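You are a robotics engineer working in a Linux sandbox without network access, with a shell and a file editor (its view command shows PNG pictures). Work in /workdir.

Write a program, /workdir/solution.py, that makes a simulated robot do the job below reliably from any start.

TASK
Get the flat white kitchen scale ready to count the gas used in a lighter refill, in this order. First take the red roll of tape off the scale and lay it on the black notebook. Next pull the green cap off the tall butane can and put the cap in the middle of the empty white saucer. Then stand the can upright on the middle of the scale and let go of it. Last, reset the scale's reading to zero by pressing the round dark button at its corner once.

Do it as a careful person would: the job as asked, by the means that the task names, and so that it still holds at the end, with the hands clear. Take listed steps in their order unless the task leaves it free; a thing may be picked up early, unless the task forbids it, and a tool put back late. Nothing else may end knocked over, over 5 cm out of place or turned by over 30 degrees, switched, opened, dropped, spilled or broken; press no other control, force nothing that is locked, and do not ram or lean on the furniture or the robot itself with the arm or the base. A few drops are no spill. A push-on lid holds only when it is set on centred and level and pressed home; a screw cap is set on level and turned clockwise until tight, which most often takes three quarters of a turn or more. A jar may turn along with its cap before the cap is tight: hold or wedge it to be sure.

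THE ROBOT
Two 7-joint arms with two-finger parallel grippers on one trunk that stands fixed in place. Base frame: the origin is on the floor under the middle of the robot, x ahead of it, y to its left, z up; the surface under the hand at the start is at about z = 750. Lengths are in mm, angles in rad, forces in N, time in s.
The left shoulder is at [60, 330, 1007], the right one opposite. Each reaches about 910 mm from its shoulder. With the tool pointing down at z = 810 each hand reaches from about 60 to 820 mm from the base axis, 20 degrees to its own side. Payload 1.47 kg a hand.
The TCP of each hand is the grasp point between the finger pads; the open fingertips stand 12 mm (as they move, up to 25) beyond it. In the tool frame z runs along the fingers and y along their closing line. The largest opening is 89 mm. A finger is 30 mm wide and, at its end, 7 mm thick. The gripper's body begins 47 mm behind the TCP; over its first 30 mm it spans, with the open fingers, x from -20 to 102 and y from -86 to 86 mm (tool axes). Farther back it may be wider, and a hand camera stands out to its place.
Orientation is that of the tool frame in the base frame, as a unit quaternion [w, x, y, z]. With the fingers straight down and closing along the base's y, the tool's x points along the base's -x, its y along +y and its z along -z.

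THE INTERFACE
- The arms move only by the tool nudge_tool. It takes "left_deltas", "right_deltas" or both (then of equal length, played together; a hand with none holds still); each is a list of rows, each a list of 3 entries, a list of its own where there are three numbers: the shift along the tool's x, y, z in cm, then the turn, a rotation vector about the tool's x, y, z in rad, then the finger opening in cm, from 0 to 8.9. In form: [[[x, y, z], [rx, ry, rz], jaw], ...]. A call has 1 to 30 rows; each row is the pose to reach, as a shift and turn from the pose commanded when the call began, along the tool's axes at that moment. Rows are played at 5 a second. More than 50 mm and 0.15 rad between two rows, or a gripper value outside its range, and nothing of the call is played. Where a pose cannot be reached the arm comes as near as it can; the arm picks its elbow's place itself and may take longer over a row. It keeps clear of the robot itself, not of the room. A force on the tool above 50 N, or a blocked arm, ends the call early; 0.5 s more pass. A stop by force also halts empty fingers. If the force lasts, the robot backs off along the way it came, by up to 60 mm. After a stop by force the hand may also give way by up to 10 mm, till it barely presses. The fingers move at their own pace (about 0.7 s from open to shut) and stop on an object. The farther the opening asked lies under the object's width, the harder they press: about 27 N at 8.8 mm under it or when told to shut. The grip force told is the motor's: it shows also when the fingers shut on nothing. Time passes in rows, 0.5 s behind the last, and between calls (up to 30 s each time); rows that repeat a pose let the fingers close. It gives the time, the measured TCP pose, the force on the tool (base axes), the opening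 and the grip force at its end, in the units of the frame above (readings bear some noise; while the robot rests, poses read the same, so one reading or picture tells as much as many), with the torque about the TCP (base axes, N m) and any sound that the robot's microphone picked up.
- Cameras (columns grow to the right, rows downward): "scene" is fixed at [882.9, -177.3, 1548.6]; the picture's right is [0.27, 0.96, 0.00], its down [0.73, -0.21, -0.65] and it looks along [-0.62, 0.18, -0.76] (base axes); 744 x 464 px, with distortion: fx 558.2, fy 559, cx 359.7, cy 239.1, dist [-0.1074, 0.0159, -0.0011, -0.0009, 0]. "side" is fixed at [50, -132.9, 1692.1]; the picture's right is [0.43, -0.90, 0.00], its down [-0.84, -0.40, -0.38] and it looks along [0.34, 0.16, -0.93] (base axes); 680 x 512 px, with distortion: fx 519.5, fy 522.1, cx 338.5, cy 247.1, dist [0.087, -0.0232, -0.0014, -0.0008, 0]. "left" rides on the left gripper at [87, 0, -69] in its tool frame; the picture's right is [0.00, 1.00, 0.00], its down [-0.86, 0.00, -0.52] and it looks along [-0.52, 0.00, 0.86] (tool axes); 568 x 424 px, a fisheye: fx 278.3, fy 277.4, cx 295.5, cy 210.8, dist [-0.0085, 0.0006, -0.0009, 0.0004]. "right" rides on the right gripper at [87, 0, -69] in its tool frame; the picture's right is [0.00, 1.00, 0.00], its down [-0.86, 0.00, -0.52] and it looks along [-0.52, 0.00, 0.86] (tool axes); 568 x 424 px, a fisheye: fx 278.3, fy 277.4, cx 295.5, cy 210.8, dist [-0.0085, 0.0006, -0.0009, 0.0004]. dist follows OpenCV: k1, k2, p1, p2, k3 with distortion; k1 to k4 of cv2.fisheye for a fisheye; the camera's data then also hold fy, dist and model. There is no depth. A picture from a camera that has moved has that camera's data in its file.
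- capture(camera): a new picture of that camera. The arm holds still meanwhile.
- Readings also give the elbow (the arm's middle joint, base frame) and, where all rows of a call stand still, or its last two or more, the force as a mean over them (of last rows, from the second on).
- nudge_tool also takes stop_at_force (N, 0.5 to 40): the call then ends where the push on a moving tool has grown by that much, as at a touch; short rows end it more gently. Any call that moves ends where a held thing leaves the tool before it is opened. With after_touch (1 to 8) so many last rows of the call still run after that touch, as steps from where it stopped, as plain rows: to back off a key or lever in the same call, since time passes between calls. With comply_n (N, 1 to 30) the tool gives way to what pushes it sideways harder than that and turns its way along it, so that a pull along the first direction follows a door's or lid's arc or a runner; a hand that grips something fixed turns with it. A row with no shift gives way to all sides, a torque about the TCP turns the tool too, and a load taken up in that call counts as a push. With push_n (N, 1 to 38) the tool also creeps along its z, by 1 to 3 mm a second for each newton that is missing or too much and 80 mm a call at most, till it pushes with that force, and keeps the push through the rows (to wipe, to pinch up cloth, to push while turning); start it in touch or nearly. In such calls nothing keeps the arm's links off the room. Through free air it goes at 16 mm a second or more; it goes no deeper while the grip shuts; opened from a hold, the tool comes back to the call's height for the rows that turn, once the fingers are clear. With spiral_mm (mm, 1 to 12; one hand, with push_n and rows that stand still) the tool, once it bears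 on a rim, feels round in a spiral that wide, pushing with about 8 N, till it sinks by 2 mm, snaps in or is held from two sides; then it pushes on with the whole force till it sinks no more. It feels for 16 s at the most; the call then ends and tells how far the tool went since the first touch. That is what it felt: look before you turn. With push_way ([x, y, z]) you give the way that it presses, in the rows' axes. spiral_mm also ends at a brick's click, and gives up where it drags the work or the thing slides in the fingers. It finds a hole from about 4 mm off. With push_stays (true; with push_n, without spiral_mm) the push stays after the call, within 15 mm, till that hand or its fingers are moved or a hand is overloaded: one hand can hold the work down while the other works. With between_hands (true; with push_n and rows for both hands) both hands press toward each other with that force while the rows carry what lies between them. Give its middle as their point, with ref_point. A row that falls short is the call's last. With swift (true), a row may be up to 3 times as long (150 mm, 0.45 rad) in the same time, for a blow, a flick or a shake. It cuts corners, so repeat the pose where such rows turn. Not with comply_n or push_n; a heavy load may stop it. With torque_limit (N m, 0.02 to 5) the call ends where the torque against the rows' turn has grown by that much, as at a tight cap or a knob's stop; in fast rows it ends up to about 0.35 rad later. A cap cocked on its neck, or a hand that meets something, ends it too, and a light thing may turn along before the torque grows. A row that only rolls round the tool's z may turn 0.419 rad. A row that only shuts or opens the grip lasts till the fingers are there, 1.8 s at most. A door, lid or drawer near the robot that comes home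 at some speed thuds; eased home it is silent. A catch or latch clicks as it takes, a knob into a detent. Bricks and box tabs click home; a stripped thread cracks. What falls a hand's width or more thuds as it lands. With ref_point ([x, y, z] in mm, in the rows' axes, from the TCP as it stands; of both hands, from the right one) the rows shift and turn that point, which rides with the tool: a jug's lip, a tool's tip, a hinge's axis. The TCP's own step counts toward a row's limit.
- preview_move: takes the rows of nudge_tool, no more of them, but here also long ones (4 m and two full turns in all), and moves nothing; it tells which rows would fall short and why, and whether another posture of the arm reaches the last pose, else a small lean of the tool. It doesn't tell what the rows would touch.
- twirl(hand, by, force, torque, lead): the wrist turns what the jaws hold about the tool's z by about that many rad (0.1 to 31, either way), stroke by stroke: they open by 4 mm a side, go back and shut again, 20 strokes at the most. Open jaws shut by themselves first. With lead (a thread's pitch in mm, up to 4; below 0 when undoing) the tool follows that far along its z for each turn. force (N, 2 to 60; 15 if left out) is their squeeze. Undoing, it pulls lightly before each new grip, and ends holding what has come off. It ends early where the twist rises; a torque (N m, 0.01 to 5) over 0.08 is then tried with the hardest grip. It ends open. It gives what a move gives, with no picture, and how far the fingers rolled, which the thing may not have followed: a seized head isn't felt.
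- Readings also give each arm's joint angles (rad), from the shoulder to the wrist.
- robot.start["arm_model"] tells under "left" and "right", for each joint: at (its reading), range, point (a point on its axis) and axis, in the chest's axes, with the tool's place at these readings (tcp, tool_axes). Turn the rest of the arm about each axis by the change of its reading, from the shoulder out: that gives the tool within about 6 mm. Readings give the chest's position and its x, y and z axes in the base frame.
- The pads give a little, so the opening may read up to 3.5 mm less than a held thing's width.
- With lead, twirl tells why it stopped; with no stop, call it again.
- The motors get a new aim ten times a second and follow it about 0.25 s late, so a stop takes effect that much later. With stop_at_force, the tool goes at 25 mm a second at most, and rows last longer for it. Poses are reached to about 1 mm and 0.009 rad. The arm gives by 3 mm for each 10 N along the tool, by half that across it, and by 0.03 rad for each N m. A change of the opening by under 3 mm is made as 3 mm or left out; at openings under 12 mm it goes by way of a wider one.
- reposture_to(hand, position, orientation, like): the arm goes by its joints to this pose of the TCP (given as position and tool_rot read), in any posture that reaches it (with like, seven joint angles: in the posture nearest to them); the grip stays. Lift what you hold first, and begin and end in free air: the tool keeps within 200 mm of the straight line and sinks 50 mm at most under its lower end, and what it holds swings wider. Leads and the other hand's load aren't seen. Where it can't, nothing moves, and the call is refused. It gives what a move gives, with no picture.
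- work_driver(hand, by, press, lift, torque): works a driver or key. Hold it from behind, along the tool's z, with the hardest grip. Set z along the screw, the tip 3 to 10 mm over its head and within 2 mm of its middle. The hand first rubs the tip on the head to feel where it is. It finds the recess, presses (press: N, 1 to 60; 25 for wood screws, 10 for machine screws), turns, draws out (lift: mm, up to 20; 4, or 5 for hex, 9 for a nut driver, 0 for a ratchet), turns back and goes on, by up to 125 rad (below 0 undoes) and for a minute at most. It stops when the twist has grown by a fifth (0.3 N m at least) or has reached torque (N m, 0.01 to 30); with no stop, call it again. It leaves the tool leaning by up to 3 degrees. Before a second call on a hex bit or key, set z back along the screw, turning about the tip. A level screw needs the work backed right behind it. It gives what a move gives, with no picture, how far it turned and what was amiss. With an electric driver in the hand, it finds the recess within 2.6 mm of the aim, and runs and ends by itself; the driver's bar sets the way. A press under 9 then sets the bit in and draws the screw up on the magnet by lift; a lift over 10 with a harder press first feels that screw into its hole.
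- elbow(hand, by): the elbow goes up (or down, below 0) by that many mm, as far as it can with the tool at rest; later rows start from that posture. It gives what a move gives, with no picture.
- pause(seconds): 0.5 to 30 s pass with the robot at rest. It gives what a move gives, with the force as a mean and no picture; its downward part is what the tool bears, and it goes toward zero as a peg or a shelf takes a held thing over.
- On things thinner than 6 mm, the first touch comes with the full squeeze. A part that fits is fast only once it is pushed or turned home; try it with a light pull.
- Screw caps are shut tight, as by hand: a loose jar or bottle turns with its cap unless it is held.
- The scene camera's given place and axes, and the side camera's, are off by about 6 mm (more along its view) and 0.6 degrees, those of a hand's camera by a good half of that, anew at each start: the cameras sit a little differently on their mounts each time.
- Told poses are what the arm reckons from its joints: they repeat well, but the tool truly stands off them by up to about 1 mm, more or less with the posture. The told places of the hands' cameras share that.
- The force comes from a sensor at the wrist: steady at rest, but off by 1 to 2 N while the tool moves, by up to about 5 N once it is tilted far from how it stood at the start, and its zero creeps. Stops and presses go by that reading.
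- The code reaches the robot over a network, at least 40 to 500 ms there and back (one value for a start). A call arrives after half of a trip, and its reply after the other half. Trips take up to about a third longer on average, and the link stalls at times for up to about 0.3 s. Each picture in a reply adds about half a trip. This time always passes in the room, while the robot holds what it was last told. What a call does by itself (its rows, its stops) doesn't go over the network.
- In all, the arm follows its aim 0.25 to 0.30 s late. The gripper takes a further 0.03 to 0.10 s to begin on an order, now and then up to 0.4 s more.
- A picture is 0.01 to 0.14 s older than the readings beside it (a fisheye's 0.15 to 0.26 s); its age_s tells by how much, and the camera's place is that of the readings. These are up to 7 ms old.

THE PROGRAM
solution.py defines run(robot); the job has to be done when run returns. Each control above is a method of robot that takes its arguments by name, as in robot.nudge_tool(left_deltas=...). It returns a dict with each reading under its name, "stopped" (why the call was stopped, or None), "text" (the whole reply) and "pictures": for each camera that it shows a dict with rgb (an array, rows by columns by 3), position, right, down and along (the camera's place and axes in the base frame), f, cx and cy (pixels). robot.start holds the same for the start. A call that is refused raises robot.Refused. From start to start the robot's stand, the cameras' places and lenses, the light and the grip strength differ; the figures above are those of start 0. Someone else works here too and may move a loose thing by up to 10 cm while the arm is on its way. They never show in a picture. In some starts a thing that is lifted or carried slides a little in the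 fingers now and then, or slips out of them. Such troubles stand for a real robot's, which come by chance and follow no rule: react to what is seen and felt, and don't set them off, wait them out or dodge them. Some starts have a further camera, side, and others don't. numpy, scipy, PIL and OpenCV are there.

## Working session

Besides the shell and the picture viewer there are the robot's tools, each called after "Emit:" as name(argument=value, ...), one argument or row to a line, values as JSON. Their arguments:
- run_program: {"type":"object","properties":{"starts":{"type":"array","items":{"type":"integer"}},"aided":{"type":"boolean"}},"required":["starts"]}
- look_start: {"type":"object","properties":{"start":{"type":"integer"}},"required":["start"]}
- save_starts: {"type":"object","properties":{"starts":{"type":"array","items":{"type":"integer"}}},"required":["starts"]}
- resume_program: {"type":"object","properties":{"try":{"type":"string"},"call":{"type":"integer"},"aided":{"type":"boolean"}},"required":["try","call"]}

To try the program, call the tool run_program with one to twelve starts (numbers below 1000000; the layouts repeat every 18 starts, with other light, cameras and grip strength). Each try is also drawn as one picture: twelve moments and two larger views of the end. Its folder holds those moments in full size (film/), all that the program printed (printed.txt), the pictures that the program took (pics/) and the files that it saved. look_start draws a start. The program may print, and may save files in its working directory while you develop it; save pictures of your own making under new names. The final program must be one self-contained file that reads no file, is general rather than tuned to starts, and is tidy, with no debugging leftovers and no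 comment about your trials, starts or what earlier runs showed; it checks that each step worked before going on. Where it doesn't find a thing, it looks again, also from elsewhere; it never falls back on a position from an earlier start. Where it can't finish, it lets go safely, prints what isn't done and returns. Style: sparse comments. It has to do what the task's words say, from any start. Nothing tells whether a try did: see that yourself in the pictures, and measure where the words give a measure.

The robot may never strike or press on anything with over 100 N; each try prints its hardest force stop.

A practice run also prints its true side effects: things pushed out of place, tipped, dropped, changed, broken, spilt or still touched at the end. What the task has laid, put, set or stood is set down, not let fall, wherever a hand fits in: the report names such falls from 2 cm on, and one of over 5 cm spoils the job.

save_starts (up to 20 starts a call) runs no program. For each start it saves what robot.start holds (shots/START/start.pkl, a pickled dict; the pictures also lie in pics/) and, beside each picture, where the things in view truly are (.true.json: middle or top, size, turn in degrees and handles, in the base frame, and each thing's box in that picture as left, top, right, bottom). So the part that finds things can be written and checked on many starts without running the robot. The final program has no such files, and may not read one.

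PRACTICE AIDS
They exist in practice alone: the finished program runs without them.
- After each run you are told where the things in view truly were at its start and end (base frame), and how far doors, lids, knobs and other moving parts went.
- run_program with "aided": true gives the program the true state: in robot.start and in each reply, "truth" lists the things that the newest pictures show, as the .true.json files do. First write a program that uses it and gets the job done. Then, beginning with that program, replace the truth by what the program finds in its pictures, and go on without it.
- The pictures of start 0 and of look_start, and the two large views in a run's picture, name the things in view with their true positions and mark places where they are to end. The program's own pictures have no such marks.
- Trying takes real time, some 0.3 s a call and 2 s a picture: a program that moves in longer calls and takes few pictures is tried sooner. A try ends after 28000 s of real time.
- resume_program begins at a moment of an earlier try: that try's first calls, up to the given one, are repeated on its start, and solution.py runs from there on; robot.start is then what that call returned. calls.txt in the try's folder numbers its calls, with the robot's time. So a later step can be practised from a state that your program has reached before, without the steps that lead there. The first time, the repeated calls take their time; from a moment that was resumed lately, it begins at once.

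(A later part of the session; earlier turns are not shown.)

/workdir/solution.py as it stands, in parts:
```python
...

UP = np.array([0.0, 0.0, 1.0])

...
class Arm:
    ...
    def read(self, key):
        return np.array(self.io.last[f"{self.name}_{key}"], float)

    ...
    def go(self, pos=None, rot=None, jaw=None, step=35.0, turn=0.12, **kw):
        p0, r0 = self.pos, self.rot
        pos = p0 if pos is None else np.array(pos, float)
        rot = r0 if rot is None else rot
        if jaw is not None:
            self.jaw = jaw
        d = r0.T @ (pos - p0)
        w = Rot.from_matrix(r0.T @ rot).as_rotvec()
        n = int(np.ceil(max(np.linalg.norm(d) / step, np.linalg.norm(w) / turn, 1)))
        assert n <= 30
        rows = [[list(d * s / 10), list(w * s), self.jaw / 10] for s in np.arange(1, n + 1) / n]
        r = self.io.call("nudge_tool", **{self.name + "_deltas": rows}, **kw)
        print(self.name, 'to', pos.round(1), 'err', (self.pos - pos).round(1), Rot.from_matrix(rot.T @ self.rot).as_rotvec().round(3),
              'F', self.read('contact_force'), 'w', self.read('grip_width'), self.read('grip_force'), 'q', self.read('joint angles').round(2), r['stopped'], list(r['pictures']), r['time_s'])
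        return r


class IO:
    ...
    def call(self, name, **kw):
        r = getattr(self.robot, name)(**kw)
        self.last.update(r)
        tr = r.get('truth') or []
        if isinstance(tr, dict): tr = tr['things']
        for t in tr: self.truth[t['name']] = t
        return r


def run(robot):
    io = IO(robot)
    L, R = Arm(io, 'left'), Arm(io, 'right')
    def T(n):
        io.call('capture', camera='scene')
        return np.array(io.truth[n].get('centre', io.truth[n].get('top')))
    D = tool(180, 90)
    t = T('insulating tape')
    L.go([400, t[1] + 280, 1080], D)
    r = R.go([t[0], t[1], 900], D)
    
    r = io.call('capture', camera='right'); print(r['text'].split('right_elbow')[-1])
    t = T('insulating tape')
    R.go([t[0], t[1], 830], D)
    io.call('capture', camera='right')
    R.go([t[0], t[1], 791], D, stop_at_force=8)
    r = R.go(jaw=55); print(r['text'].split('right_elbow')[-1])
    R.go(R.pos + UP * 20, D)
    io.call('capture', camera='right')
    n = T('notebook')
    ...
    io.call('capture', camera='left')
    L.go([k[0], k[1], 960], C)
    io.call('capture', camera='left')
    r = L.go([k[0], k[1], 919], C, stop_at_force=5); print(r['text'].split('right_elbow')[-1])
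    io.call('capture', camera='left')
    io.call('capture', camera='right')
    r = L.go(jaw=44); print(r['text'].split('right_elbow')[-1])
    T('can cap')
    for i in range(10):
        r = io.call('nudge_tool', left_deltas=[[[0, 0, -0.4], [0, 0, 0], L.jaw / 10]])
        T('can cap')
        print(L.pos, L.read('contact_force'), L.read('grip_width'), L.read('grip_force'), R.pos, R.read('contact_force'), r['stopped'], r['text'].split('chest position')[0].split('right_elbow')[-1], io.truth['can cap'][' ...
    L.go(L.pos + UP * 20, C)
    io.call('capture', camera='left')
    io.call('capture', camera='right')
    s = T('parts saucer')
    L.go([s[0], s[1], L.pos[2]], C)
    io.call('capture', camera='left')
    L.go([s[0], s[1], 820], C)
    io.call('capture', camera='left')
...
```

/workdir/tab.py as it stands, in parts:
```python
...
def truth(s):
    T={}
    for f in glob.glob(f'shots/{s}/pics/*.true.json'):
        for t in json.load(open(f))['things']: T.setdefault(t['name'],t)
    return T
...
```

View /workdir/v/a.png

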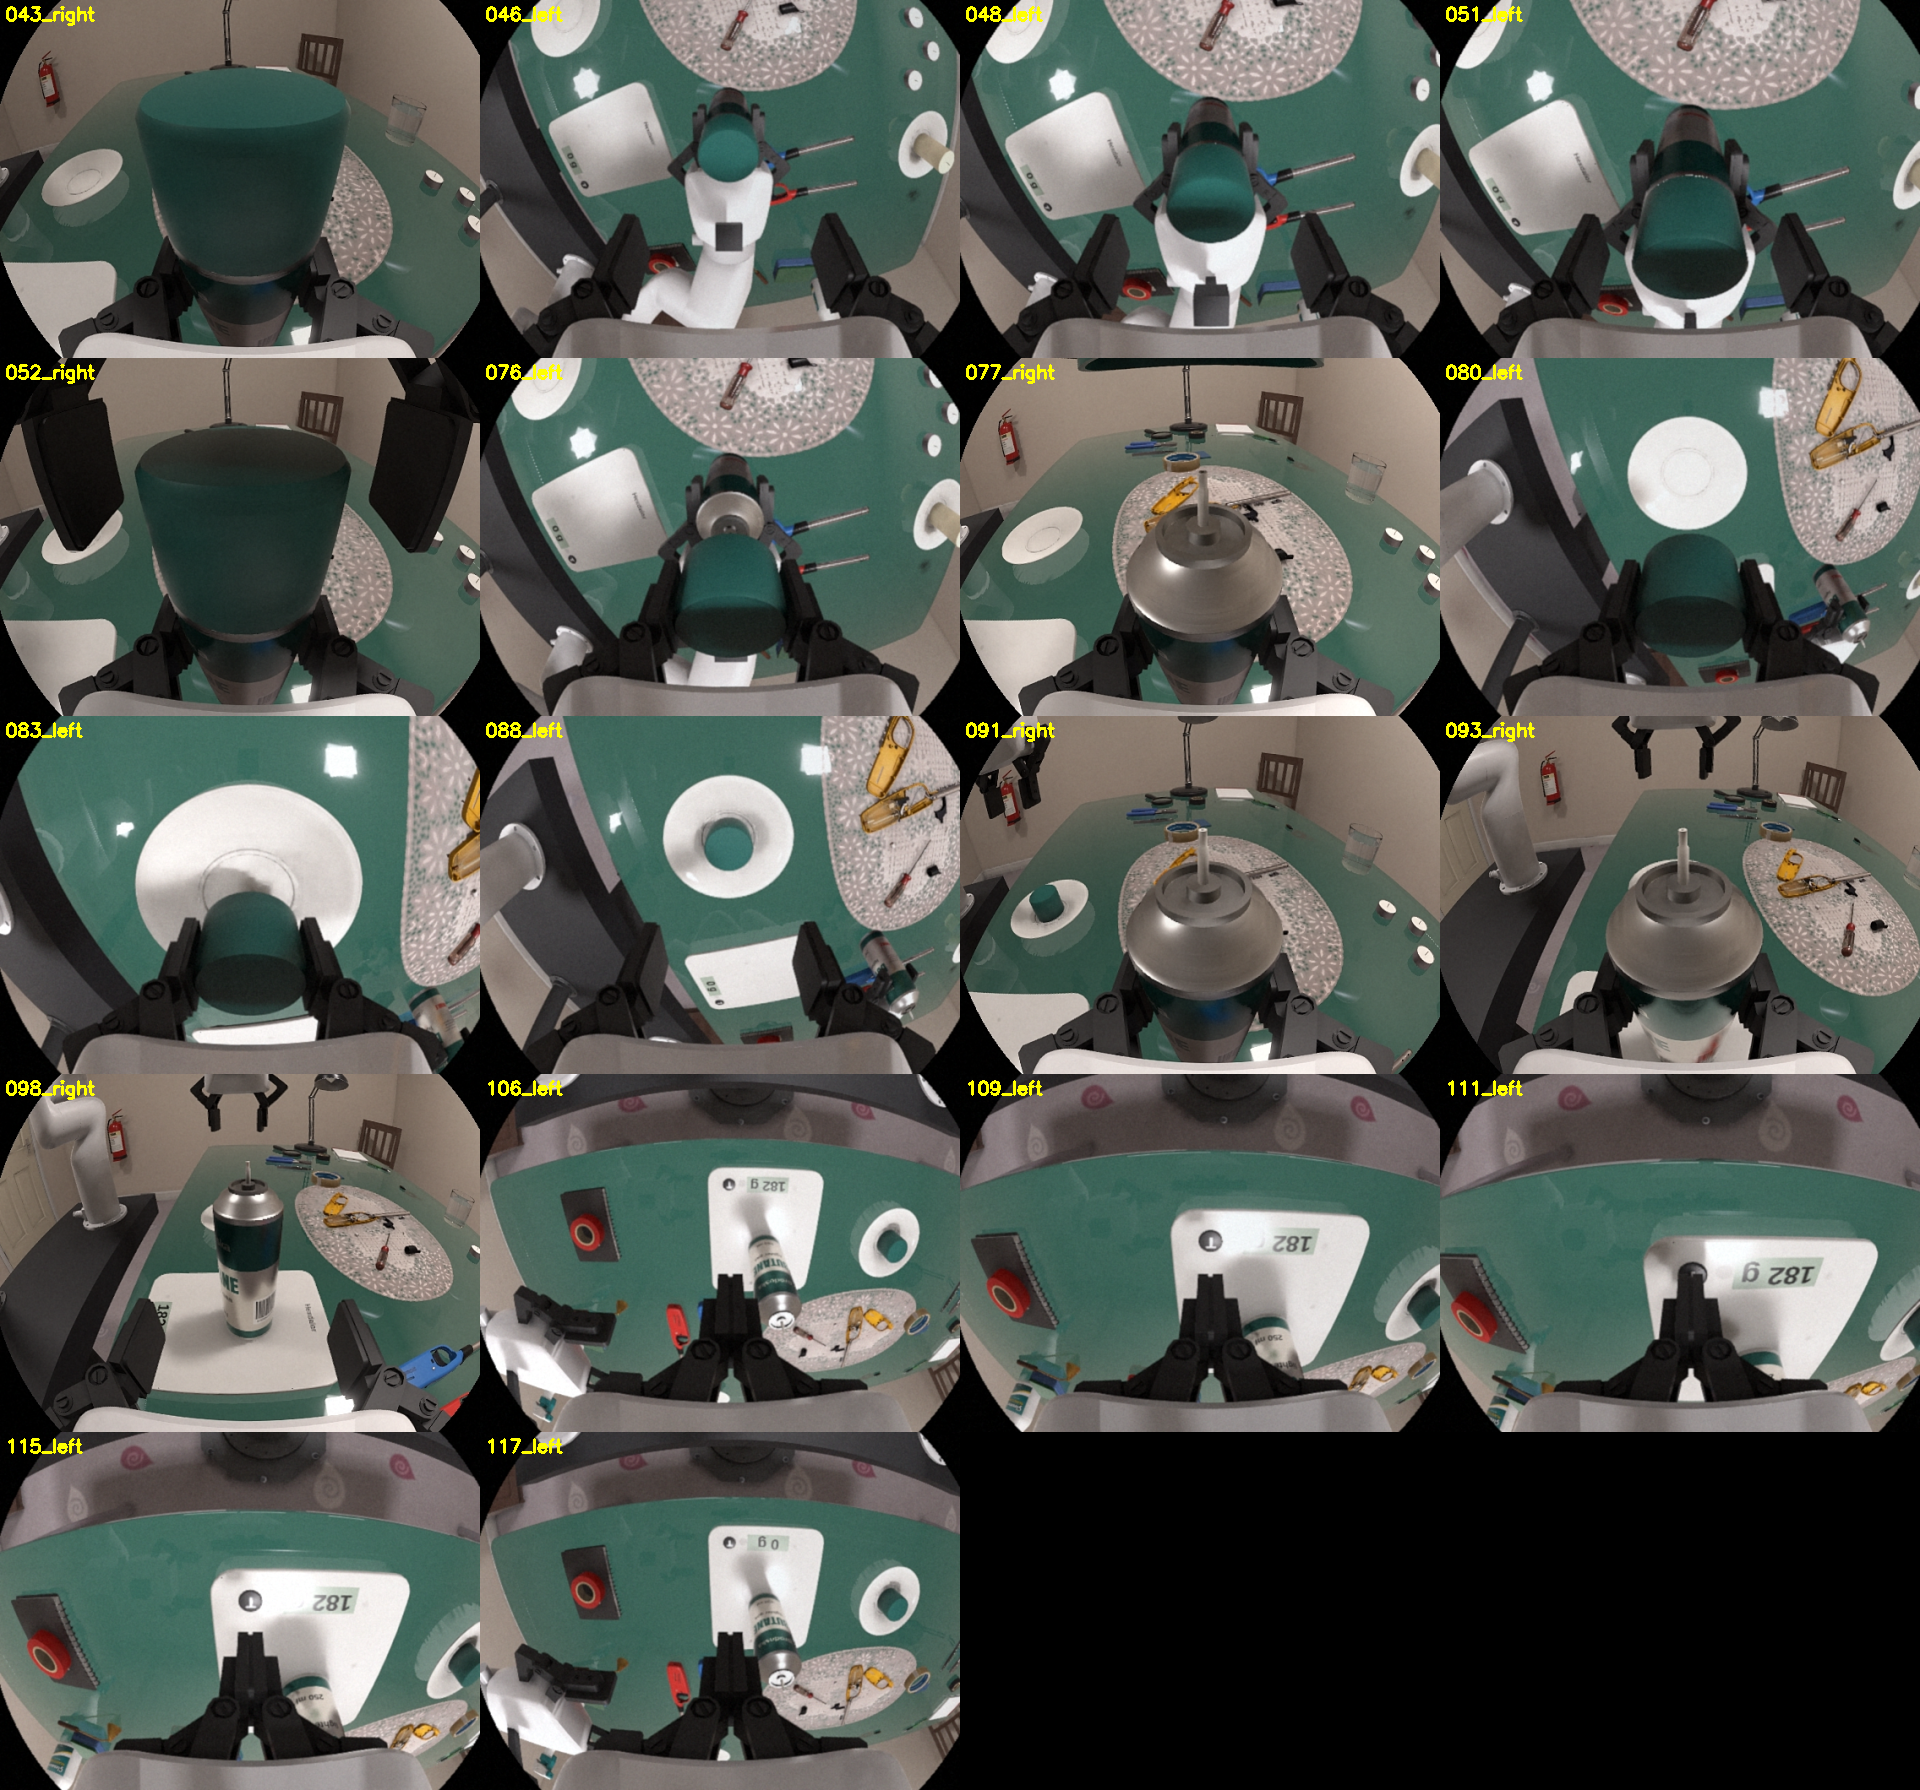

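View /workdir/runs/005_start0/film.png

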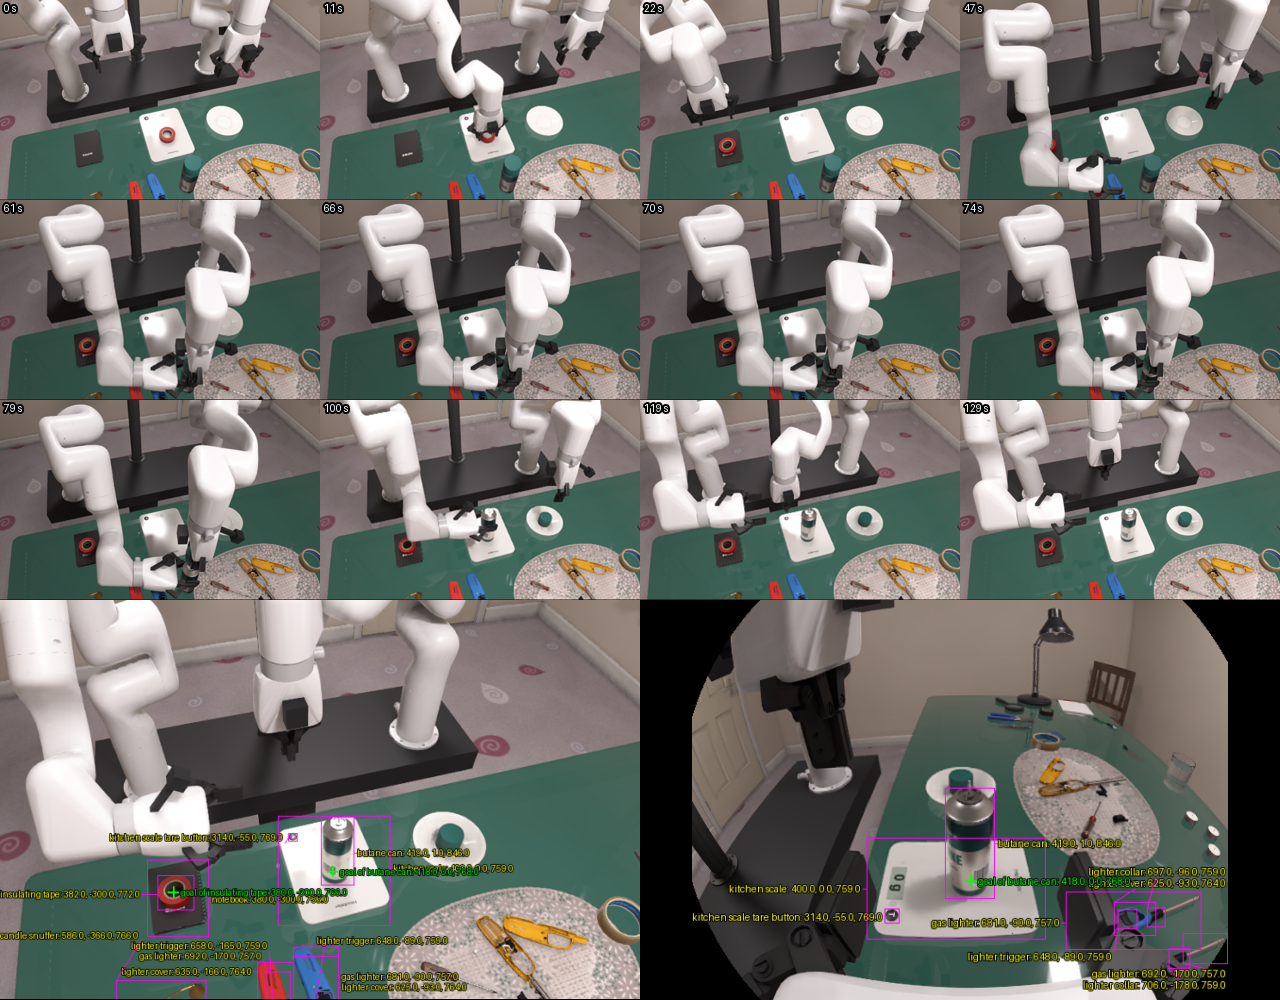

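```bash
cd /workdir; python3 - <<'E'
s=open('solution.py').read()
s=s.replace("UP = np.array","""import pickle
_f = open('log.txt', 'w')
_p = print
def print(*a): _p(*a, file=_f, flush=True)
DATA = []
UP = np.array""",1)
s=s.replace("""        for t in tr: self.truth[t['name']] = t
""","""        for t in tr:
            o = self.truth.get(t['name'])
            if t['name'] in ('insulating tape', 'notebook', 'butane can', 'can cap', 'kitchen scale', 'parts saucer') and o and np.abs(np.array(o['centre']) - t['centre']).max() > 2:
                print('   MOVED', t['name'], o['centre'], t['centre'], t['yaw'], t['tilt'], self.last['time_s'])
            self.truth[t['name']] = t
        if name == 'capture':
            DATA.append(dict(cam=kw['camera'], pic=r['pictures'][kw['camera']], truth=dict(self.truth), seen=[t['name'] for t in tr], state={k: v for k, v in self.last.items() if k.startswith(('left_', 'right_'))}))
        elif 'heard' in r['text']: print('   HEARD', r['text'].split('heard')[1])
""")
s=s.replace("        assert n <= 30\n","        n = min(n, 30)\n")
s=s.replace("def run(robot):","def run(robot):\n    try:\n        run1(robot)\n    finally:\n        pickle.dump(DATA, open('data.pkl', 'wb'))\n\n\ndef run1(robot):")
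s=s.replace("; print(r['text'].split('right_elbow')[-1])","")
s=s.replace("r['text'].split('chest position')[0].split('right_elbow')[-1], ","")
s=s.replace("for i in range(10):","for i in range(8):").replace("[0, 0, -0.4]","[0, 0, -0.5]")
open('solution.py','w').write(s)
E
```

```text
(no output)
```

Emit:
run_program(
  starts=[1,2,3,4,5,6,7,8],
  aided=true,
)

```text
start 1: the program ran to its end; ended at 113 s after 102 calls; force stops 0; side effects: none; picture: runs/006_start1/film.png
truly, at the start (base frame, mm): insulating tape middle [418.0, 100.0, 777.0], turned -90.0 degrees; notebook middle [380.0, -200.0, 756.0], turned -90.0 degrees; butane can middle [619.0, 108.0, 828.0], turned -90.0 degrees; kitchen scale pan top [418.0, 100.0, 768.0], turned -90.0 degrees; kitchen scale tare button middle [314.0, 45.0, 769.0], slid to -0.0 (shut 0.0, open 2.0); can cap middle [618.0, 107.0, 911.0], turned -90.0 degrees; lighter cover middle [635.0, -66.0, 764.0], turned -4.0 degrees; parts saucer middle [410.0, 350.0, 760.0], turned -90.0 degrees; candle snuffer middle [586.0, -266.0, 766.0], turned -78.0 degrees; lighter cover middle [625.0, 7.0, 764.0], turned 3.0 degrees; kitchen scale middle [400.0, 100.0, 759.0], turned -90.0 degrees; gas lighter middle [692.0, -70.0, 757.0], turned -4.0 degrees; lighter trigger middle [658.0, -65.0, 759.0], turned -90.0 degrees; gas lighter middle [681.0, 10.0, 757.0], turned 3.0 degrees; lighter trigger middle [648.0, 11.0, 759.0], turned -90.0 degrees; lighter collar middle [706.0, -78.0, 759.0], turned -1.0 degrees
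truly, at the end (base frame, mm): insulating tape middle [381.0, -200.0, 772.0], turned -90.0 degrees; notebook middle [380.0, -200.0, 756.0], turned -90.0 degrees; butane can middle [418.0, 100.0, 846.0], turned -78.0 degrees; kitchen scale pan top [418.0, 100.0, 768.0], turned -90.0 degrees; kitchen scale tare button middle [314.0, 45.0, 769.0], slid to -0.0 (shut 0.0, open 2.0); butane can stem middle [418.0, 100.0, 933.0], slid to -0.0 (shut 0.0, open 3.0); kitchen scale middle [400.0, 100.0, 759.0], turned -90.0 degrees; lighter cover middle [635.0, -66.0, 764.0], turned -4.0 degrees; lighter cover middle [625.0, 7.0, 764.0], turned 3.0 degrees; gas lighter middle [681.0, 10.0, 757.0], turned 3.0 degrees; gas lighter middle [692.0, -70.0, 757.0], turned -4.0 degrees; lighter trigger middle [658.0, -65.0, 759.0], turned -90.0 degrees; lighter trigger middle [648.0, 11.0, 759.0], turned -90.0 degrees; candle snuffer middle [586.0, -266.0, 766.0], turned -78.0 degrees; lighter collar middle [697.0, 4.0, 759.0], turned 6.0 degrees; lighter collar middle [706.0, -78.0, 759.0], turned -1.0 degrees
truly, parts that move: kitchen scale tare button slides from 0 (shut) to 2 (open) mm: -0 at the start, -0 to 1.4 on the way, -0 at the end; yellow lighter flame lever turns from -14 (shut) to 14 (open) degrees: 0 at the start, 0 to 0 on the way, 0 at the end; yellow lighter gas lever slides from 0 (shut) to 4 (open) mm: -0 at the start, -0 to -0 on the way, -0 at the end; butane can stem slides from 0 (shut) to 3 (open) mm: -0 at the start, -0 to -0 on the way, -0 at the end; yellow lighter igniter button slides from 0 (shut) to 4 (open) mm: -0 at the start, -0 to -0 on the way, -0 at the end

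start 2: the program ran to its end; ended at 123 s after 102 calls; force stops 0; side effects: none; picture: runs/006_start2/film.png
truly, at the start (base frame, mm): insulating tape middle [418.0, 50.0, 777.0], turned -90.0 degrees; notebook middle [380.0, -250.0, 756.0], turned -90.0 degrees; butane can middle [619.0, 58.0, 828.0], turned -90.0 degrees; kitchen scale pan top [418.0, 50.0, 768.0], turned -90.0 degrees; kitchen scale tare button middle [314.0, -5.0, 769.0], slid to -0.0 (shut 0.0, open 2.0); can cap middle [618.0, 57.0, 911.0], turned -90.0 degrees; kitchen scale middle [400.0, 50.0, 759.0], turned -90.0 degrees; parts saucer middle [410.0, 300.0, 760.0], turned -90.0 degrees
truly, at the end (base frame, mm): insulating tape middle [381.0, -250.0, 772.0], turned -90.0 degrees; notebook middle [380.0, -250.0, 756.0], turned -90.0 degrees; butane can middle [419.0, 51.0, 846.0], turned -79.0 degrees; kitchen scale pan top [418.0, 50.0, 768.0], turned -90.0 degrees; kitchen scale tare button middle [314.0, -5.0, 769.0], slid to -0.0 (shut 0.0, open 2.0); butane can stem middle [419.0, 51.0, 933.0], slid to -0.0 (shut 0.0, open 3.0); kitchen scale middle [400.0, 50.0, 759.0], turned -90.0 degrees; lighter cover middle [625.0, -43.0, 764.0], turned 3.0 degrees; lighter cover middle [635.0, -117.0, 764.0], turned -4.0 degrees; gas lighter middle [681.0, -40.0, 757.0], turned 3.0 degrees; gas lighter middle [692.0, -120.0, 757.0], turned -4.0 degrees; lighter trigger middle [648.0, -39.0, 759.0], turned -90.0 degrees; lighter trigger middle [658.0, -116.0, 759.0], turned -90.0 degrees; candle snuffer middle [586.0, -317.0, 766.0], turned -78.0 degrees; lighter collar middle [697.0, -46.0, 759.0], turned 5.0 degrees; lighter collar middle [706.0, -128.0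, 759.0], turned -2.0 degrees
truly, parts that move: kitchen scale tare button slides from 0 (shut) to 2 (open) mm: -0 at the start, -0 to 1.3 on the way, -0 at the end; yellow lighter flame lever turns from -14 (shut) to 14 (open) degrees: 0 at the start, 0 to 0 on the way, 0 at the end; yellow lighter gas lever slides from 0 (shut) to 4 (open) mm: -0 at the start, -0 to -0 on the way, -0 at the end; butane can stem slides from 0 (shut) to 3 (open) mm: -0 at the start, -0 to -0 on the way, -0 at the end

start 3: the program ran to its end; ended at 153 s after 102 calls; force stops 0; side effects: none; picture: runs/006_start3/film.png
truly, at the start (base frame, mm): insulating tape middle [418.0, 0.0, 777.0], turned -90.0 degrees; notebook middle [380.0, -300.0, 756.0], turned -90.0 degrees; butane can middle [619.0, 8.0, 828.0], turned -90.0 degrees; kitchen scale pan top [418.0, 0.0, 768.0], turned -90.0 degrees; kitchen scale tare button middle [314.0, -55.0, 769.0], slid to -0.0 (shut 0.0, open 2.0); can cap middle [618.0, 7.0, 911.0], turned -90.0 degrees; parts saucer middle [410.0, 250.0, 760.0], turned -90.0 degrees; kitchen scale middle [400.0, 0.0, 759.0], turned -90.0 degrees; small screwdriver middle [675.0, 143.0, 758.0], turned 51.0 degrees; yellow lighter flame lever middle [643.0, 236.0, 760.0], turned to 0.0 degrees (shut -14.0, open 14.0)
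truly, at the end (base frame, mm): insulating tape middle [382.0, -299.0, 772.0], turned -85.0 degrees; notebook middle [380.0, -300.0, 756.0], turned -90.0 degrees; butane can middle [419.0, 2.0, 846.0], turned -79.0 degrees; kitchen scale pan top [418.0, 0.0, 768.0], turned -90.0 degrees; kitchen scale tare button middle [314.0, -55.0, 769.0], slid to -0.0 (shut 0.0, open 2.0); butane can stem middle [419.0, 2.0, 933.0], slid to -0.0 (shut 0.0, open 3.0); kitchen scale middle [400.0, 0.0, 759.0], turned -90.0 degrees; lighter cover middle [625.0, -93.0, 764.0], turned 3.0 degrees; lighter cover middle [635.0, -166.0, 764.0], turned -4.0 degrees; gas lighter middle [681.0, -90.0, 757.0], turned 3.0 degrees; gas lighter middle [692.0, -170.0, 757.0], turned -4.0 degrees; lighter trigger middle [648.0, -89.0, 759.0], turned -90.0 degrees; lighter trigger middle [658.0, -165.0, 759.0], turned -90.0 degrees; candle snuffer middle [586.0, -366.0, 766.0], turned -78.0 degrees; lighter collar middle [697.0, -96.0, 759.0], turned 6.0 degrees; lighter collar middle [706.0, -178.0, 759.0], turned -1.0 degrees
truly, parts that move: kitchen scale tare button slides from 0 (shut) to 2 (open) mm: -0 at the start, -0 to 1.4 on the way, -0 at the end; yellow lighter flame lever turns from -14 (shut) to 14 (open) degrees: 0 at the start, 0 to 0 on the way, 0 at the end; yellow lighter gas lever slides from 0 (shut) to 4 (open) mm: -0 at the start, -0 to -0 on the way, -0 at the end; butane can stem slides from 0 (shut) to 3 (open) mm: -0 at the start, -0 to -0 on the way, -0 at the end

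start 4: the program ran to its end; ended at 110 s after 102 calls; force stops 0; side effects: none; picture: runs/006_start4/film.png
truly, at the start (base frame, mm): insulating tape middle [418.0, 100.0, 777.0], turned -90.0 degrees; notebook middle [380.0, -200.0, 756.0], turned -90.0 degrees; butane can middle [619.0, 108.0, 828.0], turned -90.0 degrees; kitchen scale pan top [418.0, 100.0, 768.0], turned -90.0 degrees; kitchen scale tare button middle [314.0, 45.0, 769.0], slid to -0.0 (shut 0.0, open 2.0); can cap middle [618.0, 107.0, 911.0], turned -90.0 degrees; kitchen scale middle [400.0, 100.0, 759.0], turned -90.0 degrees; parts saucer middle [410.0, 350.0, 760.0], turned -90.0 degrees; lighter cover middle [635.0, -67.0, 764.0], turned -4.0 degrees; lighter cover middle [625.0, 7.0, 764.0], turned 3.0 degrees; candle snuffer middle [586.0, -267.0, 766.0], turned -78.0 degrees; gas lighter middle [692.0, -70.0, 757.0], turned -4.0 degrees; lighter trigger middle [658.0, -66.0, 759.0], turned -90.0 degrees; gas lighter middle [681.0, 10.0, 757.0], turned 3.0 degrees; lighter trigger middle [648.0, 11.0, 759.0], turned -90.0 degrees
truly, at the end (base frame, mm): insulating tape middle [381.0, -200.0, 772.0], turned -90.0 degrees; notebook middle [380.0, -200.0, 756.0], turned -90.0 degrees; butane can middle [418.0, 102.0, 846.0], turned -78.0 degrees; kitchen scale pan top [418.0, 100.0, 768.0], turned -90.0 degrees; kitchen scale tare button middle [314.0, 45.0, 769.0], slid to -0.0 (shut 0.0, open 2.0); butane can stem middle [418.0, 102.0, 933.0], slid to -0.0 (shut 0.0, open 3.0); kitchen scale middle [400.0, 100.0, 759.0], turned -90.0 degrees; lighter cover middle [625.0, 7.0, 764.0], turned 3.0 degrees; lighter cover middle [635.0, -67.0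, 764.0], turned -4.0 degrees; gas lighter middle [681.0, 10.0, 757.0], turned 3.0 degrees; gas lighter middle [692.0, -70.0, 757.0], turned -4.0 degrees; lighter trigger middle [648.0, 11.0, 759.0], turned -90.0 degrees; lighter trigger middle [658.0, -66.0, 759.0], turned -90.0 degrees; candle snuffer middle [586.0, -267.0, 766.0], turned -78.0 degrees; lighter collar middle [697.0, 4.0, 759.0], turned 5.0 degrees; lighter collar middle [706.0, -78.0, 759.0], turned -2.0 degrees
truly, parts that move: kitchen scale tare button slides from 0 (shut) to 2 (open) mm: -0 at the start, -0 to 1.4 on the way, -0 at the end; yellow lighter flame lever turns from -14 (shut) to 14 (open) degrees: 0 at the start, 0 to 0 on the way, 0 at the end; yellow lighter gas lever slides from 0 (shut) to 4 (open) mm: -0 at the start, -0 to -0 on the way, -0 at the end; yellow lighter igniter button slides from 0 (shut) to 4 (open) mm: -0 at the start, -0 to -0 on the way, -0 at the end; butane can stem slides from 0 (shut) to 3 (open) mm: -0 at the start, -0 to -0 on the way, -0 at the end

start 5: the program ran to its end; ended at 140 s after 102 calls; force stops 0; side effects: none; picture: runs/006_start5/film.png
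truly, at the start (base frame, mm): insulating tape middle [418.0, 50.0, 777.0], turned -90.0 degrees; notebook middle [380.0, -250.0, 756.0], turned -90.0 degrees; butane can middle [619.0, 58.0, 828.0], turned -90.0 degrees; kitchen scale pan top [418.0, 50.0, 768.0], turned -90.0 degrees; kitchen scale tare button middle [314.0, -5.0, 769.0], slid to -0.0 (shut 0.0, open 2.0); can cap middle [618.0, 57.0, 911.0], turned -90.0 degrees; parts saucer middle [410.0, 300.0, 760.0], turned -90.0 degrees; kitchen scale middle [400.0, 50.0, 759.0], turned -90.0 degrees; nozzle insulator middle [637.0, 245.0, 754.0], turned -62.0 degrees; small screwdriver middle [675.0, 193.0, 758.0], turned 51.0 degrees; yellow lighter flame lever middle [643.0, 286.0, 760.0], turned to 0.0 degrees (shut -14.0, open 14.0); yellow lighter gas lever middle [649.0, 301.0, 762.0], slid to -0.0 (shut 0.0, open 4.0); gas lighter middle [713.0, 317.0, 758.0], turned 12.0 degrees; gas hose middle [680.0, 310.0, 757.0]; ignition wire middle [686.0, 315.0, 761.0]; lighter cover middle [648.0, 384.0, 755.0], turned 58.0 degrees
truly, at the end (base frame, mm): insulating tape middle [337.0, 90.0, 777.0], turned -88.0 degrees; notebook middle [380.0, -250.0, 756.0], turned -90.0 degrees; butane can middle [419.0, 51.0, 846.0], turned -79.0 degrees; kitchen scale pan top [418.0, 50.0, 768.0], turned -90.0 degrees; kitchen scale tare button middle [314.0, -5.0, 769.0], slid to -0.0 (shut 0.0, open 2.0); butane can stem middle [419.0, 51.0, 933.0], slid to -0.0 (shut 0.0, open 3.0); kitchen scale middle [400.0, 50.0, 759.0], turned -90.0 degrees; lighter cover middle [625.0, -43.0, 764.0], turned 3.0 degrees; lighter cover middle [635.0, -117.0, 764.0], turned -4.0 degrees; gas lighter middle [681.0,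 -40.0, 757.0], turned 3.0 degrees; gas lighter middle [692.0, -120.0, 757.0], turned -4.0 degrees; lighter trigger middle [648.0, -39.0, 759.0], turned -90.0 degrees; lighter trigger middle [658.0, -116.0, 759.0], turned -90.0 degrees; candle snuffer middle [586.0, -317.0, 766.0], turned -78.0 degrees; lighter collar middle [697.0, -46.0, 759.0], turned 5.0 degrees; lighter collar middle [706.0, -128.0, 759.0], turned -2.0 degrees
truly, parts that move: kitchen scale tare button slides from 0 (shut) to 2 (open) mm: -0 at the start, -0 to 1.1 on the way, -0 at the end; yellow lighter flame lever turns from -14 (shut) to 14 (open) degrees: 0 at the start, 0 to 0 on the way, 0 at the end; yellow lighter gas lever slides from 0 (shut) to 4 (open) mm: -0 at the start, -0 to -0 on the way, -0 at the end; butane can stem slides from 0 (shut) to 3 (open) mm: -0 at the start, -0 to -0 on the way, -0 at the end; yellow lighter igniter button slides from 0 (shut) to 4 (open) mm: -0 at the start, -0 to -0 on the way, -0 at the end

start 6: the program ran to its end; ended at 131 s after 102 calls; force stops 0; side effects: none; picture: runs/006_start6/film.png
truly, at the start (base frame, mm): insulating tape middle [418.0, 0.0, 777.0], turned -90.0 degrees; notebook middle [380.0, -300.0, 756.0], turned -90.0 degrees; butane can middle [619.0, 8.0, 828.0], turned -90.0 degrees; kitchen scale pan top [418.0, 0.0, 768.0], turned -90.0 degrees; kitchen scale tare button middle [314.0, -55.0, 769.0], slid to -0.0 (shut 0.0, open 2.0); can cap middle [618.0, 7.0, 911.0], turned -90.0 degrees; parts saucer middle [410.0, 250.0, 760.0], turned -90.0 degrees; kitchen scale middle [400.0, 0.0, 759.0], turned -90.0 degrees; nozzle insulator middle [637.0, 195.0, 754.0], turned -62.0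 degrees; small screwdriver middle [675.0, 143.0, 758.0], turned 51.0 degrees; yellow lighter flame lever middle [643.0, 236.0, 760.0], turned to 0.0 degrees (shut -14.0, open 14.0); yellow lighter gas lever middle [649.0, 251.0, 762.0], slid to -0.0 (shut 0.0, open 4.0); lighter cover middle [635.0, -167.0, 764.0], turned -4.0 degrees; yellow lighter igniter button middle [658.0, 263.0, 760.0], slid to -0.0 (shut 0.0, open 4.0); lighter cover middle [625.0, -93.0, 764.0], turned 3.0 degrees; gas lighter middle [712.0, 267.0, 758.0], turned 12.0 degrees
truly, at the end (base frame, mm): insulating tape middle [381.0, -301.0, 772.0], turned -90.0 degrees; notebook middle [380.0, -300.0, 756.0], turned -90.0 degrees; butane can middle [419.0, 0.0, 846.0], turned -79.0 degrees; kitchen scale pan top [418.0, 0.0, 768.0], turned -90.0 degrees; kitchen scale tare button middle [314.0, -55.0, 769.0], slid to -0.0 (shut 0.0, open 2.0); butane can stem middle [419.0, 0.0, 933.0], slid to -0.0 (shut 0.0, open 3.0); kitchen scale middle [400.0, 0.0, 759.0], turned -90.0 degrees; lighter cover middle [625.0, -93.0, 764.0], turned 3.0 degrees; lighter cover middle [635.0, -167.0, 764.0], turned -4.0 degrees; gas lighter middle [681.0, -90.0, 757.0], turned 3.0 degrees; gas lighter middle [692.0, -170.0, 757.0], turned -4.0 degrees; lighter trigger middle [648.0, -89.0, 759.0], turned -90.0 degrees; lighter trigger middle [658.0, -166.0, 759.0], turned -90.0 degrees; candle snuffer middle [586.0, -367.0, 766.0], turned -78.0 degrees; lighter collar middle [697.0, -96.0, 759.0], turned 5.0 degrees; lighter collar middle [706.0, -178.0, 759.0], turned -2.0 degrees
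truly, parts that move: kitchen scale tare button slides from 0 (shut) to 2 (open) mm: -0 at the start, -0 to 1 on the way, -0 at the end; yellow lighter flame lever turns from -14 (shut) to 14 (open) degrees: 0 at the start, 0 to 0 on the way, 0 at the end; yellow lighter gas lever slides from 0 (shut) to 4 (open) mm: -0 at the start, -0 to -0 on the way, -0 at the end; yellow lighter igniter button slides from 0 (shut) to 4 (open) mm: -0 at the start, -0 to -0 on the way, -0 at the end; butane can stem slides from 0 (shut) to 3 (open) mm: -0 at the start, -0 to -0 on the way, -0 at the end

start 7: the program ran to its end; ended at 124 s after 102 calls; force stops 0; side effects: none; picture: runs/006_start7/film.png
truly, at the start (base frame, mm): insulating tape middle [418.0, 100.0, 777.0], turned -90.0 degrees; notebook middle [380.0, -200.0, 756.0], turned -90.0 degrees; butane can middle [619.0, 108.0, 828.0], turned -90.0 degrees; kitchen scale pan top [418.0, 100.0, 768.0], turned -90.0 degrees; kitchen scale tare button middle [314.0, 45.0, 769.0], slid to -0.0 (shut 0.0, open 2.0); parts saucer middle [410.0, 350.0, 760.0], turned -90.0 degrees; can cap middle [618.0, 107.0, 911.0], turned -90.0 degrees; kitchen scale middle [400.0, 100.0, 759.0], turned -90.0 degrees; yellow lighter flame lever middle [643.0, 336.0, 760.0], turned to 0.0 degrees (shut -14.0, open 14.0); yellow lighter gas lever middle [649.0, 351.0, 762.0], slid to -0.0 (shut 0.0, open 4.0); small screwdriver middle [675.0, 243.0, 758.0], turned 51.0 degrees; lighter cover middle [625.0, 7.0, 764.0], turned 3.0 degrees; lighter cover middle [635.0, -67.0, 764.0], turned -4.0 degrees
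truly, at the end (base frame, mm): insulating tape middle [380.0, -200.0, 772.0], turned -90.0 degrees; notebook middle [380.0, -200.0, 756.0], turned -90.0 degrees; butane can middle [418.0, 100.0, 846.0], turned -77.0 degrees; kitchen scale pan top [418.0, 100.0, 768.0], turned -90.0 degrees; kitchen scale tare button middle [314.0, 45.0, 769.0], slid to -0.0 (shut 0.0, open 2.0); butane can stem middle [418.0, 100.0, 933.0], slid to -0.0 (shut 0.0, open 3.0); kitchen scale middle [400.0, 100.0, 759.0], turned -90.0 degrees; lighter cover middle [625.0, 7.0, 764.0], turned 3.0 degrees; lighter cover middle [635.0, -67.0, 764.0], turned -4.0 degrees; gas lighter middle [681.0, 10.0, 757.0], turned 3.0 degrees; gas lighter middle [692.0, -70.0, 757.0], turned -4.0 degrees; lighter trigger middle [648.0, 11.0, 759.0], turned -90.0 degrees; lighter trigger middle [658.0, -66.0, 759.0], turned -90.0 degrees; candle snuffer middle [586.0, -267.0, 766.0], turned -78.0 degrees; lighter collar middle [697.0, 4.0, 759.0], turned 5.0 degrees; lighter collar middle [706.0, -78.0, 759.0], turned -2.0 degrees
truly, parts that move: kitchen scale tare button slides from 0 (shut) to 2 (open) mm: -0 at the start, -0 to 1 on the way, -0 at the end; yellow lighter flame lever turns from -14 (shut) to 14 (open) degrees: 0 at the start, 0 to 0 on the way, 0 at the end; yellow lighter gas lever slides from 0 (shut) to 4 (open) mm: -0 at the start, -0 to -0 on the way, -0 at the end; butane can stem slides from 0 (shut) to 3 (open) mm: -0 at the start, -0 to -0 on the way, -0 at the end; yellow lighter igniter button slides from 0 (shut) to 4 (open) mm: -0 at the start, -0 to -0 on the way, -0 at the end

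start 8: the program ran to its end; ended at 137 s after 102 calls; force stops 0; side effects: scale was pushed out of place; picture: runs/006_start8/film.png
truly, at the start (base frame, mm): insulating tape middle [418.0, 50.0, 777.0], turned -90.0 degrees; notebook middle [380.0, -250.0, 756.0], turned -90.0 degrees; butane can middle [619.0, 58.0, 828.0], turned -90.0 degrees; kitchen scale pan top [418.0, 50.0, 768.0], turned -90.0 degrees; kitchen scale tare button middle [314.0, -5.0, 769.0], slid to -0.0 (shut 0.0, open 2.0); can cap middle [618.0, 57.0, 911.0], turned -90.0 degrees; parts saucer middle [410.0, 300.0, 760.0], turned -90.0 degrees; kitchen scale middle [400.0, 50.0, 759.0], turned -90.0 degrees; yellow lighter flame lever middle [643.0, 286.0, 760.0], turned to 0.0 degrees (shut -14.0, open 14.0); small screwdriver middle [675.0, 193.0, 758.0], turned 51.0 degrees; yellow lighter gas lever middle [649.0, 301.0, 762.0], slid to -0.0 (shut 0.0, open 4.0); lighter cover middle [635.0, -117.0, 764.0], turned -4.0 degrees; lighter cover middle [625.0, -43.0, 764.0], turned 3.0 degrees; gas lighter middle [713.0, 317.0, 758.0], turned 12.0 degrees; gas hose middle [680.0, 310.0, 757.0]; lighter cover middle [648.0, 384.0, 755.0], turned 58.0 degrees
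truly, at the end (base frame, mm): insulating tape middle [381.0, -250.0, 772.0], turned -90.0 degrees; notebook middle [380.0, -250.0, 756.0], turned -90.0 degrees; butane can middle [421.0, 57.0, 828.0], turned -81.0 degrees; kitchen scale pan top [303.0, 48.0, 766.0], turned -90.0 degrees; kitchen scale tare button middle [199.0, -7.0, 763.0], slid to -0.0 (shut 0.0, open 2.0); kitchen scale middle [285.0, 48.0, 756.0], turned -90.0 degrees; lighter cover middle [625.0, -43.0, 764.0], turned 3.0 degrees; lighter cover middle [635.0, -117.0, 764.0], turned -4.0 degrees; gas lighter middle [681.0, -40.0, 757.0], turned 3.0 degrees; gas lighter middle [692.0, -120.0, 757.0], turned -4.0 degrees; lighter trigger middle [648.0, -39.0, 759.0], turned -90.0 degrees; lighter trigger middle [658.0, -116.0, 759.0], turned -90.0 degrees; candle snuffer middle [586.0, -317.0, 766.0], turned -78.0 degrees; lighter collar middle [697.0, -46.0, 759.0], turned 5.0 degrees; lighter collar middle [706.0, -128.0, 759.0], turned -2.0 degrees; sponge middle [680.0, -360.0, 766.0]
truly, parts that move: kitchen scale tare button slides from 0 (shut) to 2 (open) mm: -0 at the start, -0 to 2 on the way, -0 at the end; yellow lighter flame lever turns from -14 (shut) to 14 (open) degrees: 0 at the start, 0 to 0 on the way, 0 at the end; yellow lighter gas lever slides from 0 (shut) to 4 (open) mm: -0 at the start, -0 to -0 on the way, -0 at the end; butane can stem slides from 0 (shut) to 3 (open) mm: -0 at the start, -0 to -0 on the way, -0 at the end; yellow lighter igniter button slides from 0 (shut) to 4 (open) mm: -0 at the start, -0 to -0 on the way, -0 at the end
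```

```bash
cd /workdir; for s in 1 2 3 4 5 6 7 8; do echo "== $s: pull" $(grep '^\[' runs/006_start$s/log.txt | sed 's/\] \[/]|[/' | cut -d'|' -f2 | cut -d']' -f1 | awk '{print $NF}' | tr '\n' ' ') $(grep -h HEARD runs/006_start$s/log.txt | tr '\n' ' '); grep -A0 'w 62\|w 51' runs/006_start$s/log.txt | sed 's/.* w //; s/ q .*//' | awk 'NR==1||NR==5||NR==6' | tr '\n' ';'; echo; done; echo; head -9 runs/006_start5/log.txt | sed 's/ q \[[^]]*\]//' | cut -c1-170; echo; sed -n '/right to \[619.* 88/,$p' runs/006_start8/log.txt | sed 's/ q \[[^]]*\]//' | cut -c1-230 | head -14; echo; head -12 runs/006_start3/log.txt | sed 's/ q \[[^]]*\]//' | cut -c1-170
```

```text
== 1: pull -5.4 0.1 -0.3 -0.4 -0.2 -0.3 -0.3 -0.3 HEARD : pop HEARD : click
62.0 19.6;62.0 19.4;--;
== 2: pull -5.6 -10.7 -0.2 -0.4 -0.4 -0.1 -0.3 -0.3 HEARD : pop HEARD : click
62.0 24.4;62.0 24.5;--;
== 3: pull -5.6 -1. -0.3 -0.4 -0.3 -0.3 -0.2 -0.2 HEARD : pop HEARD : click
62.1 22.2;51.5 27.1;--;
== 4: pull -5.1 -0.4 0. 0.1 0. -0.1 -0.1 -0.2 HEARD : pop HEARD : click
62.1 16.6;62.1 16.4;--;
== 5: pull -4.8 -9.3 -0.2 -0.5 0. -0.3 -0.2 -0.1 HEARD : pop HEARD : click
51.6 28.0;51.6 27.2;--;
== 6: pull -5.2 -10.3 -0.3 -0.2 -0.3 -0.1 -0.4 0. HEARD : click
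51.7 28.1;51.7 17.0;--;
== 7: pull -5.7 0.1 -0.2 -0.2 0. -0.1 -0.2 -0.1 HEARD : pop HEARD : click
62.1 26.5;62.1 27.5;--;
== 8: pull -5.6 -0.2 0. 0. 0.1 0. -0.1 -0.1 HEARD : pop HEARD : click
62.1 21.9;62.1 21.7;--;

left to [ 400.  330. 1080.] err [-0.3  0.6  0.3] [ 0.002 -0.    -0.   ] F [ 0.4  0.4 -0.2] w 88.8 0.2 None [] 2.4
right to [418.  50. 900.] err [ 0.9  0.6 -0.5] [0.002 0.002 0.002] F [-0.2  0.2  0.3] w 88.8 0.0 None [] 5.2
   MOVED insulating tape [418.0, 50.0, 777.0] [363.0, 78.0, 777.0] -88.0 0 7.5
right to [418.  50. 830.] err [-0.7 -1.1  0.8] [ 0. -0. -0.] F [-1.1 -0.3  0.3] w 88.8 0.1 None [] 7.5
   MOVED insulating tape [363.0, 78.0, 777.0] [337.0, 90.0, 777.0] -88.0 0 7.5
right to [418.  50. 791.] err [-0.3  0.5 -0.5] [ 0.     0.002 -0.   ] F [-0.2  0.3  0.5] w 88.8 0.1 None [] 10.6
right to [417.7  50.5 790.5] err [0.1 0.1 0.2] [ 0.    -0.002  0.   ] F [-0.4  0.   0.6] w 54.7 0.0 None [] 12.1
right to [417.8  50.6 810.7] err [-0.2  0.3 -0.2] [ 0. -0. -0.] F [-0.1  0.3  0.2] w 54.7 0.0 None [] 13.2
right to [ 380. -250.  811.] err [ 0.  -0.7  0. ] [-0.004 -0.002 -0.002] F [-0.3  0.7 -0.4] w 54.7 0.0 None [] 17.0

right to [619.1  57.9 882.5] err [-0.3 -0.5 -0.4] [0.    0.    0.003] F [-1.2 -0.1 -0.6] w 51.5 15.1 None [] 99.4
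   MOVED butane can [620.0, 63.0, 829.0] [424.0, 57.0, 830.0] -81.0 5 103.0
   MOVED kitchen scale [400.0, 50.0, 759.0] [294.0, 48.0, 757.0] -89.0 2 103.0
right to [418.   50.  882.1] err [1.1 0.5 2.3] [-0.001  0.    -0.02 ] F [1.2 0.  1.8] w 53.1 27.7 None [] 103.0
   MOVED butane can [423.0, 57.0, 830.0] [420.0, 56.0, 829.0] -80.0 1 104.9
   MOVED kitchen scale [292.0, 48.0, 757.0] [285.0, 48.0, 756.0] -90.0 2 104.9
right to [418.  50. 855.] err [ 0.3  0.1 27.2] [ 0.001 -0.002 -0.007] F [-0.1 -0.1 -2.4] w 51.5 28.2 stopped in row 3 (right hand): the force on the tool changed by as much as was asked; the commanded pose now lies on the row's li
right to [418.3  50.1 882.2] err [0.2 0.3 0.5] [0.    0.002 0.002] F [-1.1 -0.2 -0.5] w 89.0 0.1 None [] 106.4
right to [421.5 -49.6 902.7] err [-1.2 -0.2  0.1] [-0.002 -0.     0.007] F [-1.3 -0.2 -0.6] w 89.0 0.0 None [] 107.9
right to [ 422.1 -109.8 1002.8] err [ 0.8 -0.2  0.8] [0.003 0.004 0.   ] F [-1.1 -0.2 -0.4] w 89.0 0.0 None [] 110.1
left to [ 259.  243. 1020.] err [-0.3 -0.3 -0.4] [0.004 0.002 0.006] F [ 0.1 -0.1 -0.1] w 0.0 22.8 None [] 113.9
left to [ 258.7  242.7 1019.6] err [0.6 0.7 0. ] [-0.001  0.01  -0.003] F [-0.1 -0.1 -0.1] w 0.0 22.8 None [] 117.6
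left to [ 179.  143. 1020.] err [-0.1 -0.5 -0.5] [-0.008 -0.002 -0.002] F [0.1 0.3 0.2] w 0.0 22.5 None [] 121.2
left to [ 199.   -7. 1020.] err [ 0.1 -0.4  0.3] [ 0.     0.002 -0.004] F [0.2 0.3 0.1] w 0.0 22.9 None [] 123.3

left to [ 400.  280. 1080.] err [0.3 0.9 0.3] [0.002 0.002 0.002] F [ 0.  -0.1  0. ] w 88.8 0.0 None [] 2.4
right to [418.   0. 900.] err [ 0.7 -0.3 -0.5] [ 0.002 -0.    -0.   ] F [0.2 0.3 0.1] w 88.8 0.2 None [] 5.2
right to [418.   0. 830.] err [-0.2  0.1  0.9] [ 0.    -0.    -0.002] F [0.  0.1 0. ] w 88.8 0.0 None [] 8.1
right to [418.   0. 791.] err [ 0.3  0.2 -0.7] [-0.    -0.002 -0.002] F [ 0.1  0.4 -0.2] w 88.8 0.1 None [] 11.4
right to [418.3   0.2 790.3] err [-0.8  0.4  0.1] [0.   0.   0.01] F [0.3 0.5 0. ] w 62.1 22.2 None [] 13.6
   MOVED insulating tape [418.0, 1.0, 778.0] [418.0, 1.0, 798.0] -89.0 0 14.8
right to [417.5   0.6 810.4] err [0.3 0.  0.1] [-0.    -0.002 -0.002] F [ 0.1  0.4 -0.7] w 62.1 22.3 None [] 14.8
   MOVED insulating tape [418.0, 1.0, 798.0] [382.0, -300.0, 798.0] -85.0 0 19.0
right to [ 380. -300.  811.] err [ 0.8 -0.5 -0.8] [ 0.002  0.006 -0.002] F [-0.1  0.7 -0.7] w 61.6 21.1 None [] 19.0
   MOVED insulating tape [382.0, -300.0, 798.0] [382.0, -299.0, 773.0] -85.0 0 22.7
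right to [ 380. -300.  775.] err [ 1.3  0.3 10. ] [-0.004 -0.002 -0.004] F [0.  0.1 0.3] w 61.6 21.0 stopped in row 11 (right hand): the force on the tool changed by as m
right to [ 381.3 -299.7  785. ] err [-0.8 -0.3 -0.1] [0. 0. 0.] F [ 0.3 -0.1  0. ] w 88.8 0.0 None [] 24.4
```

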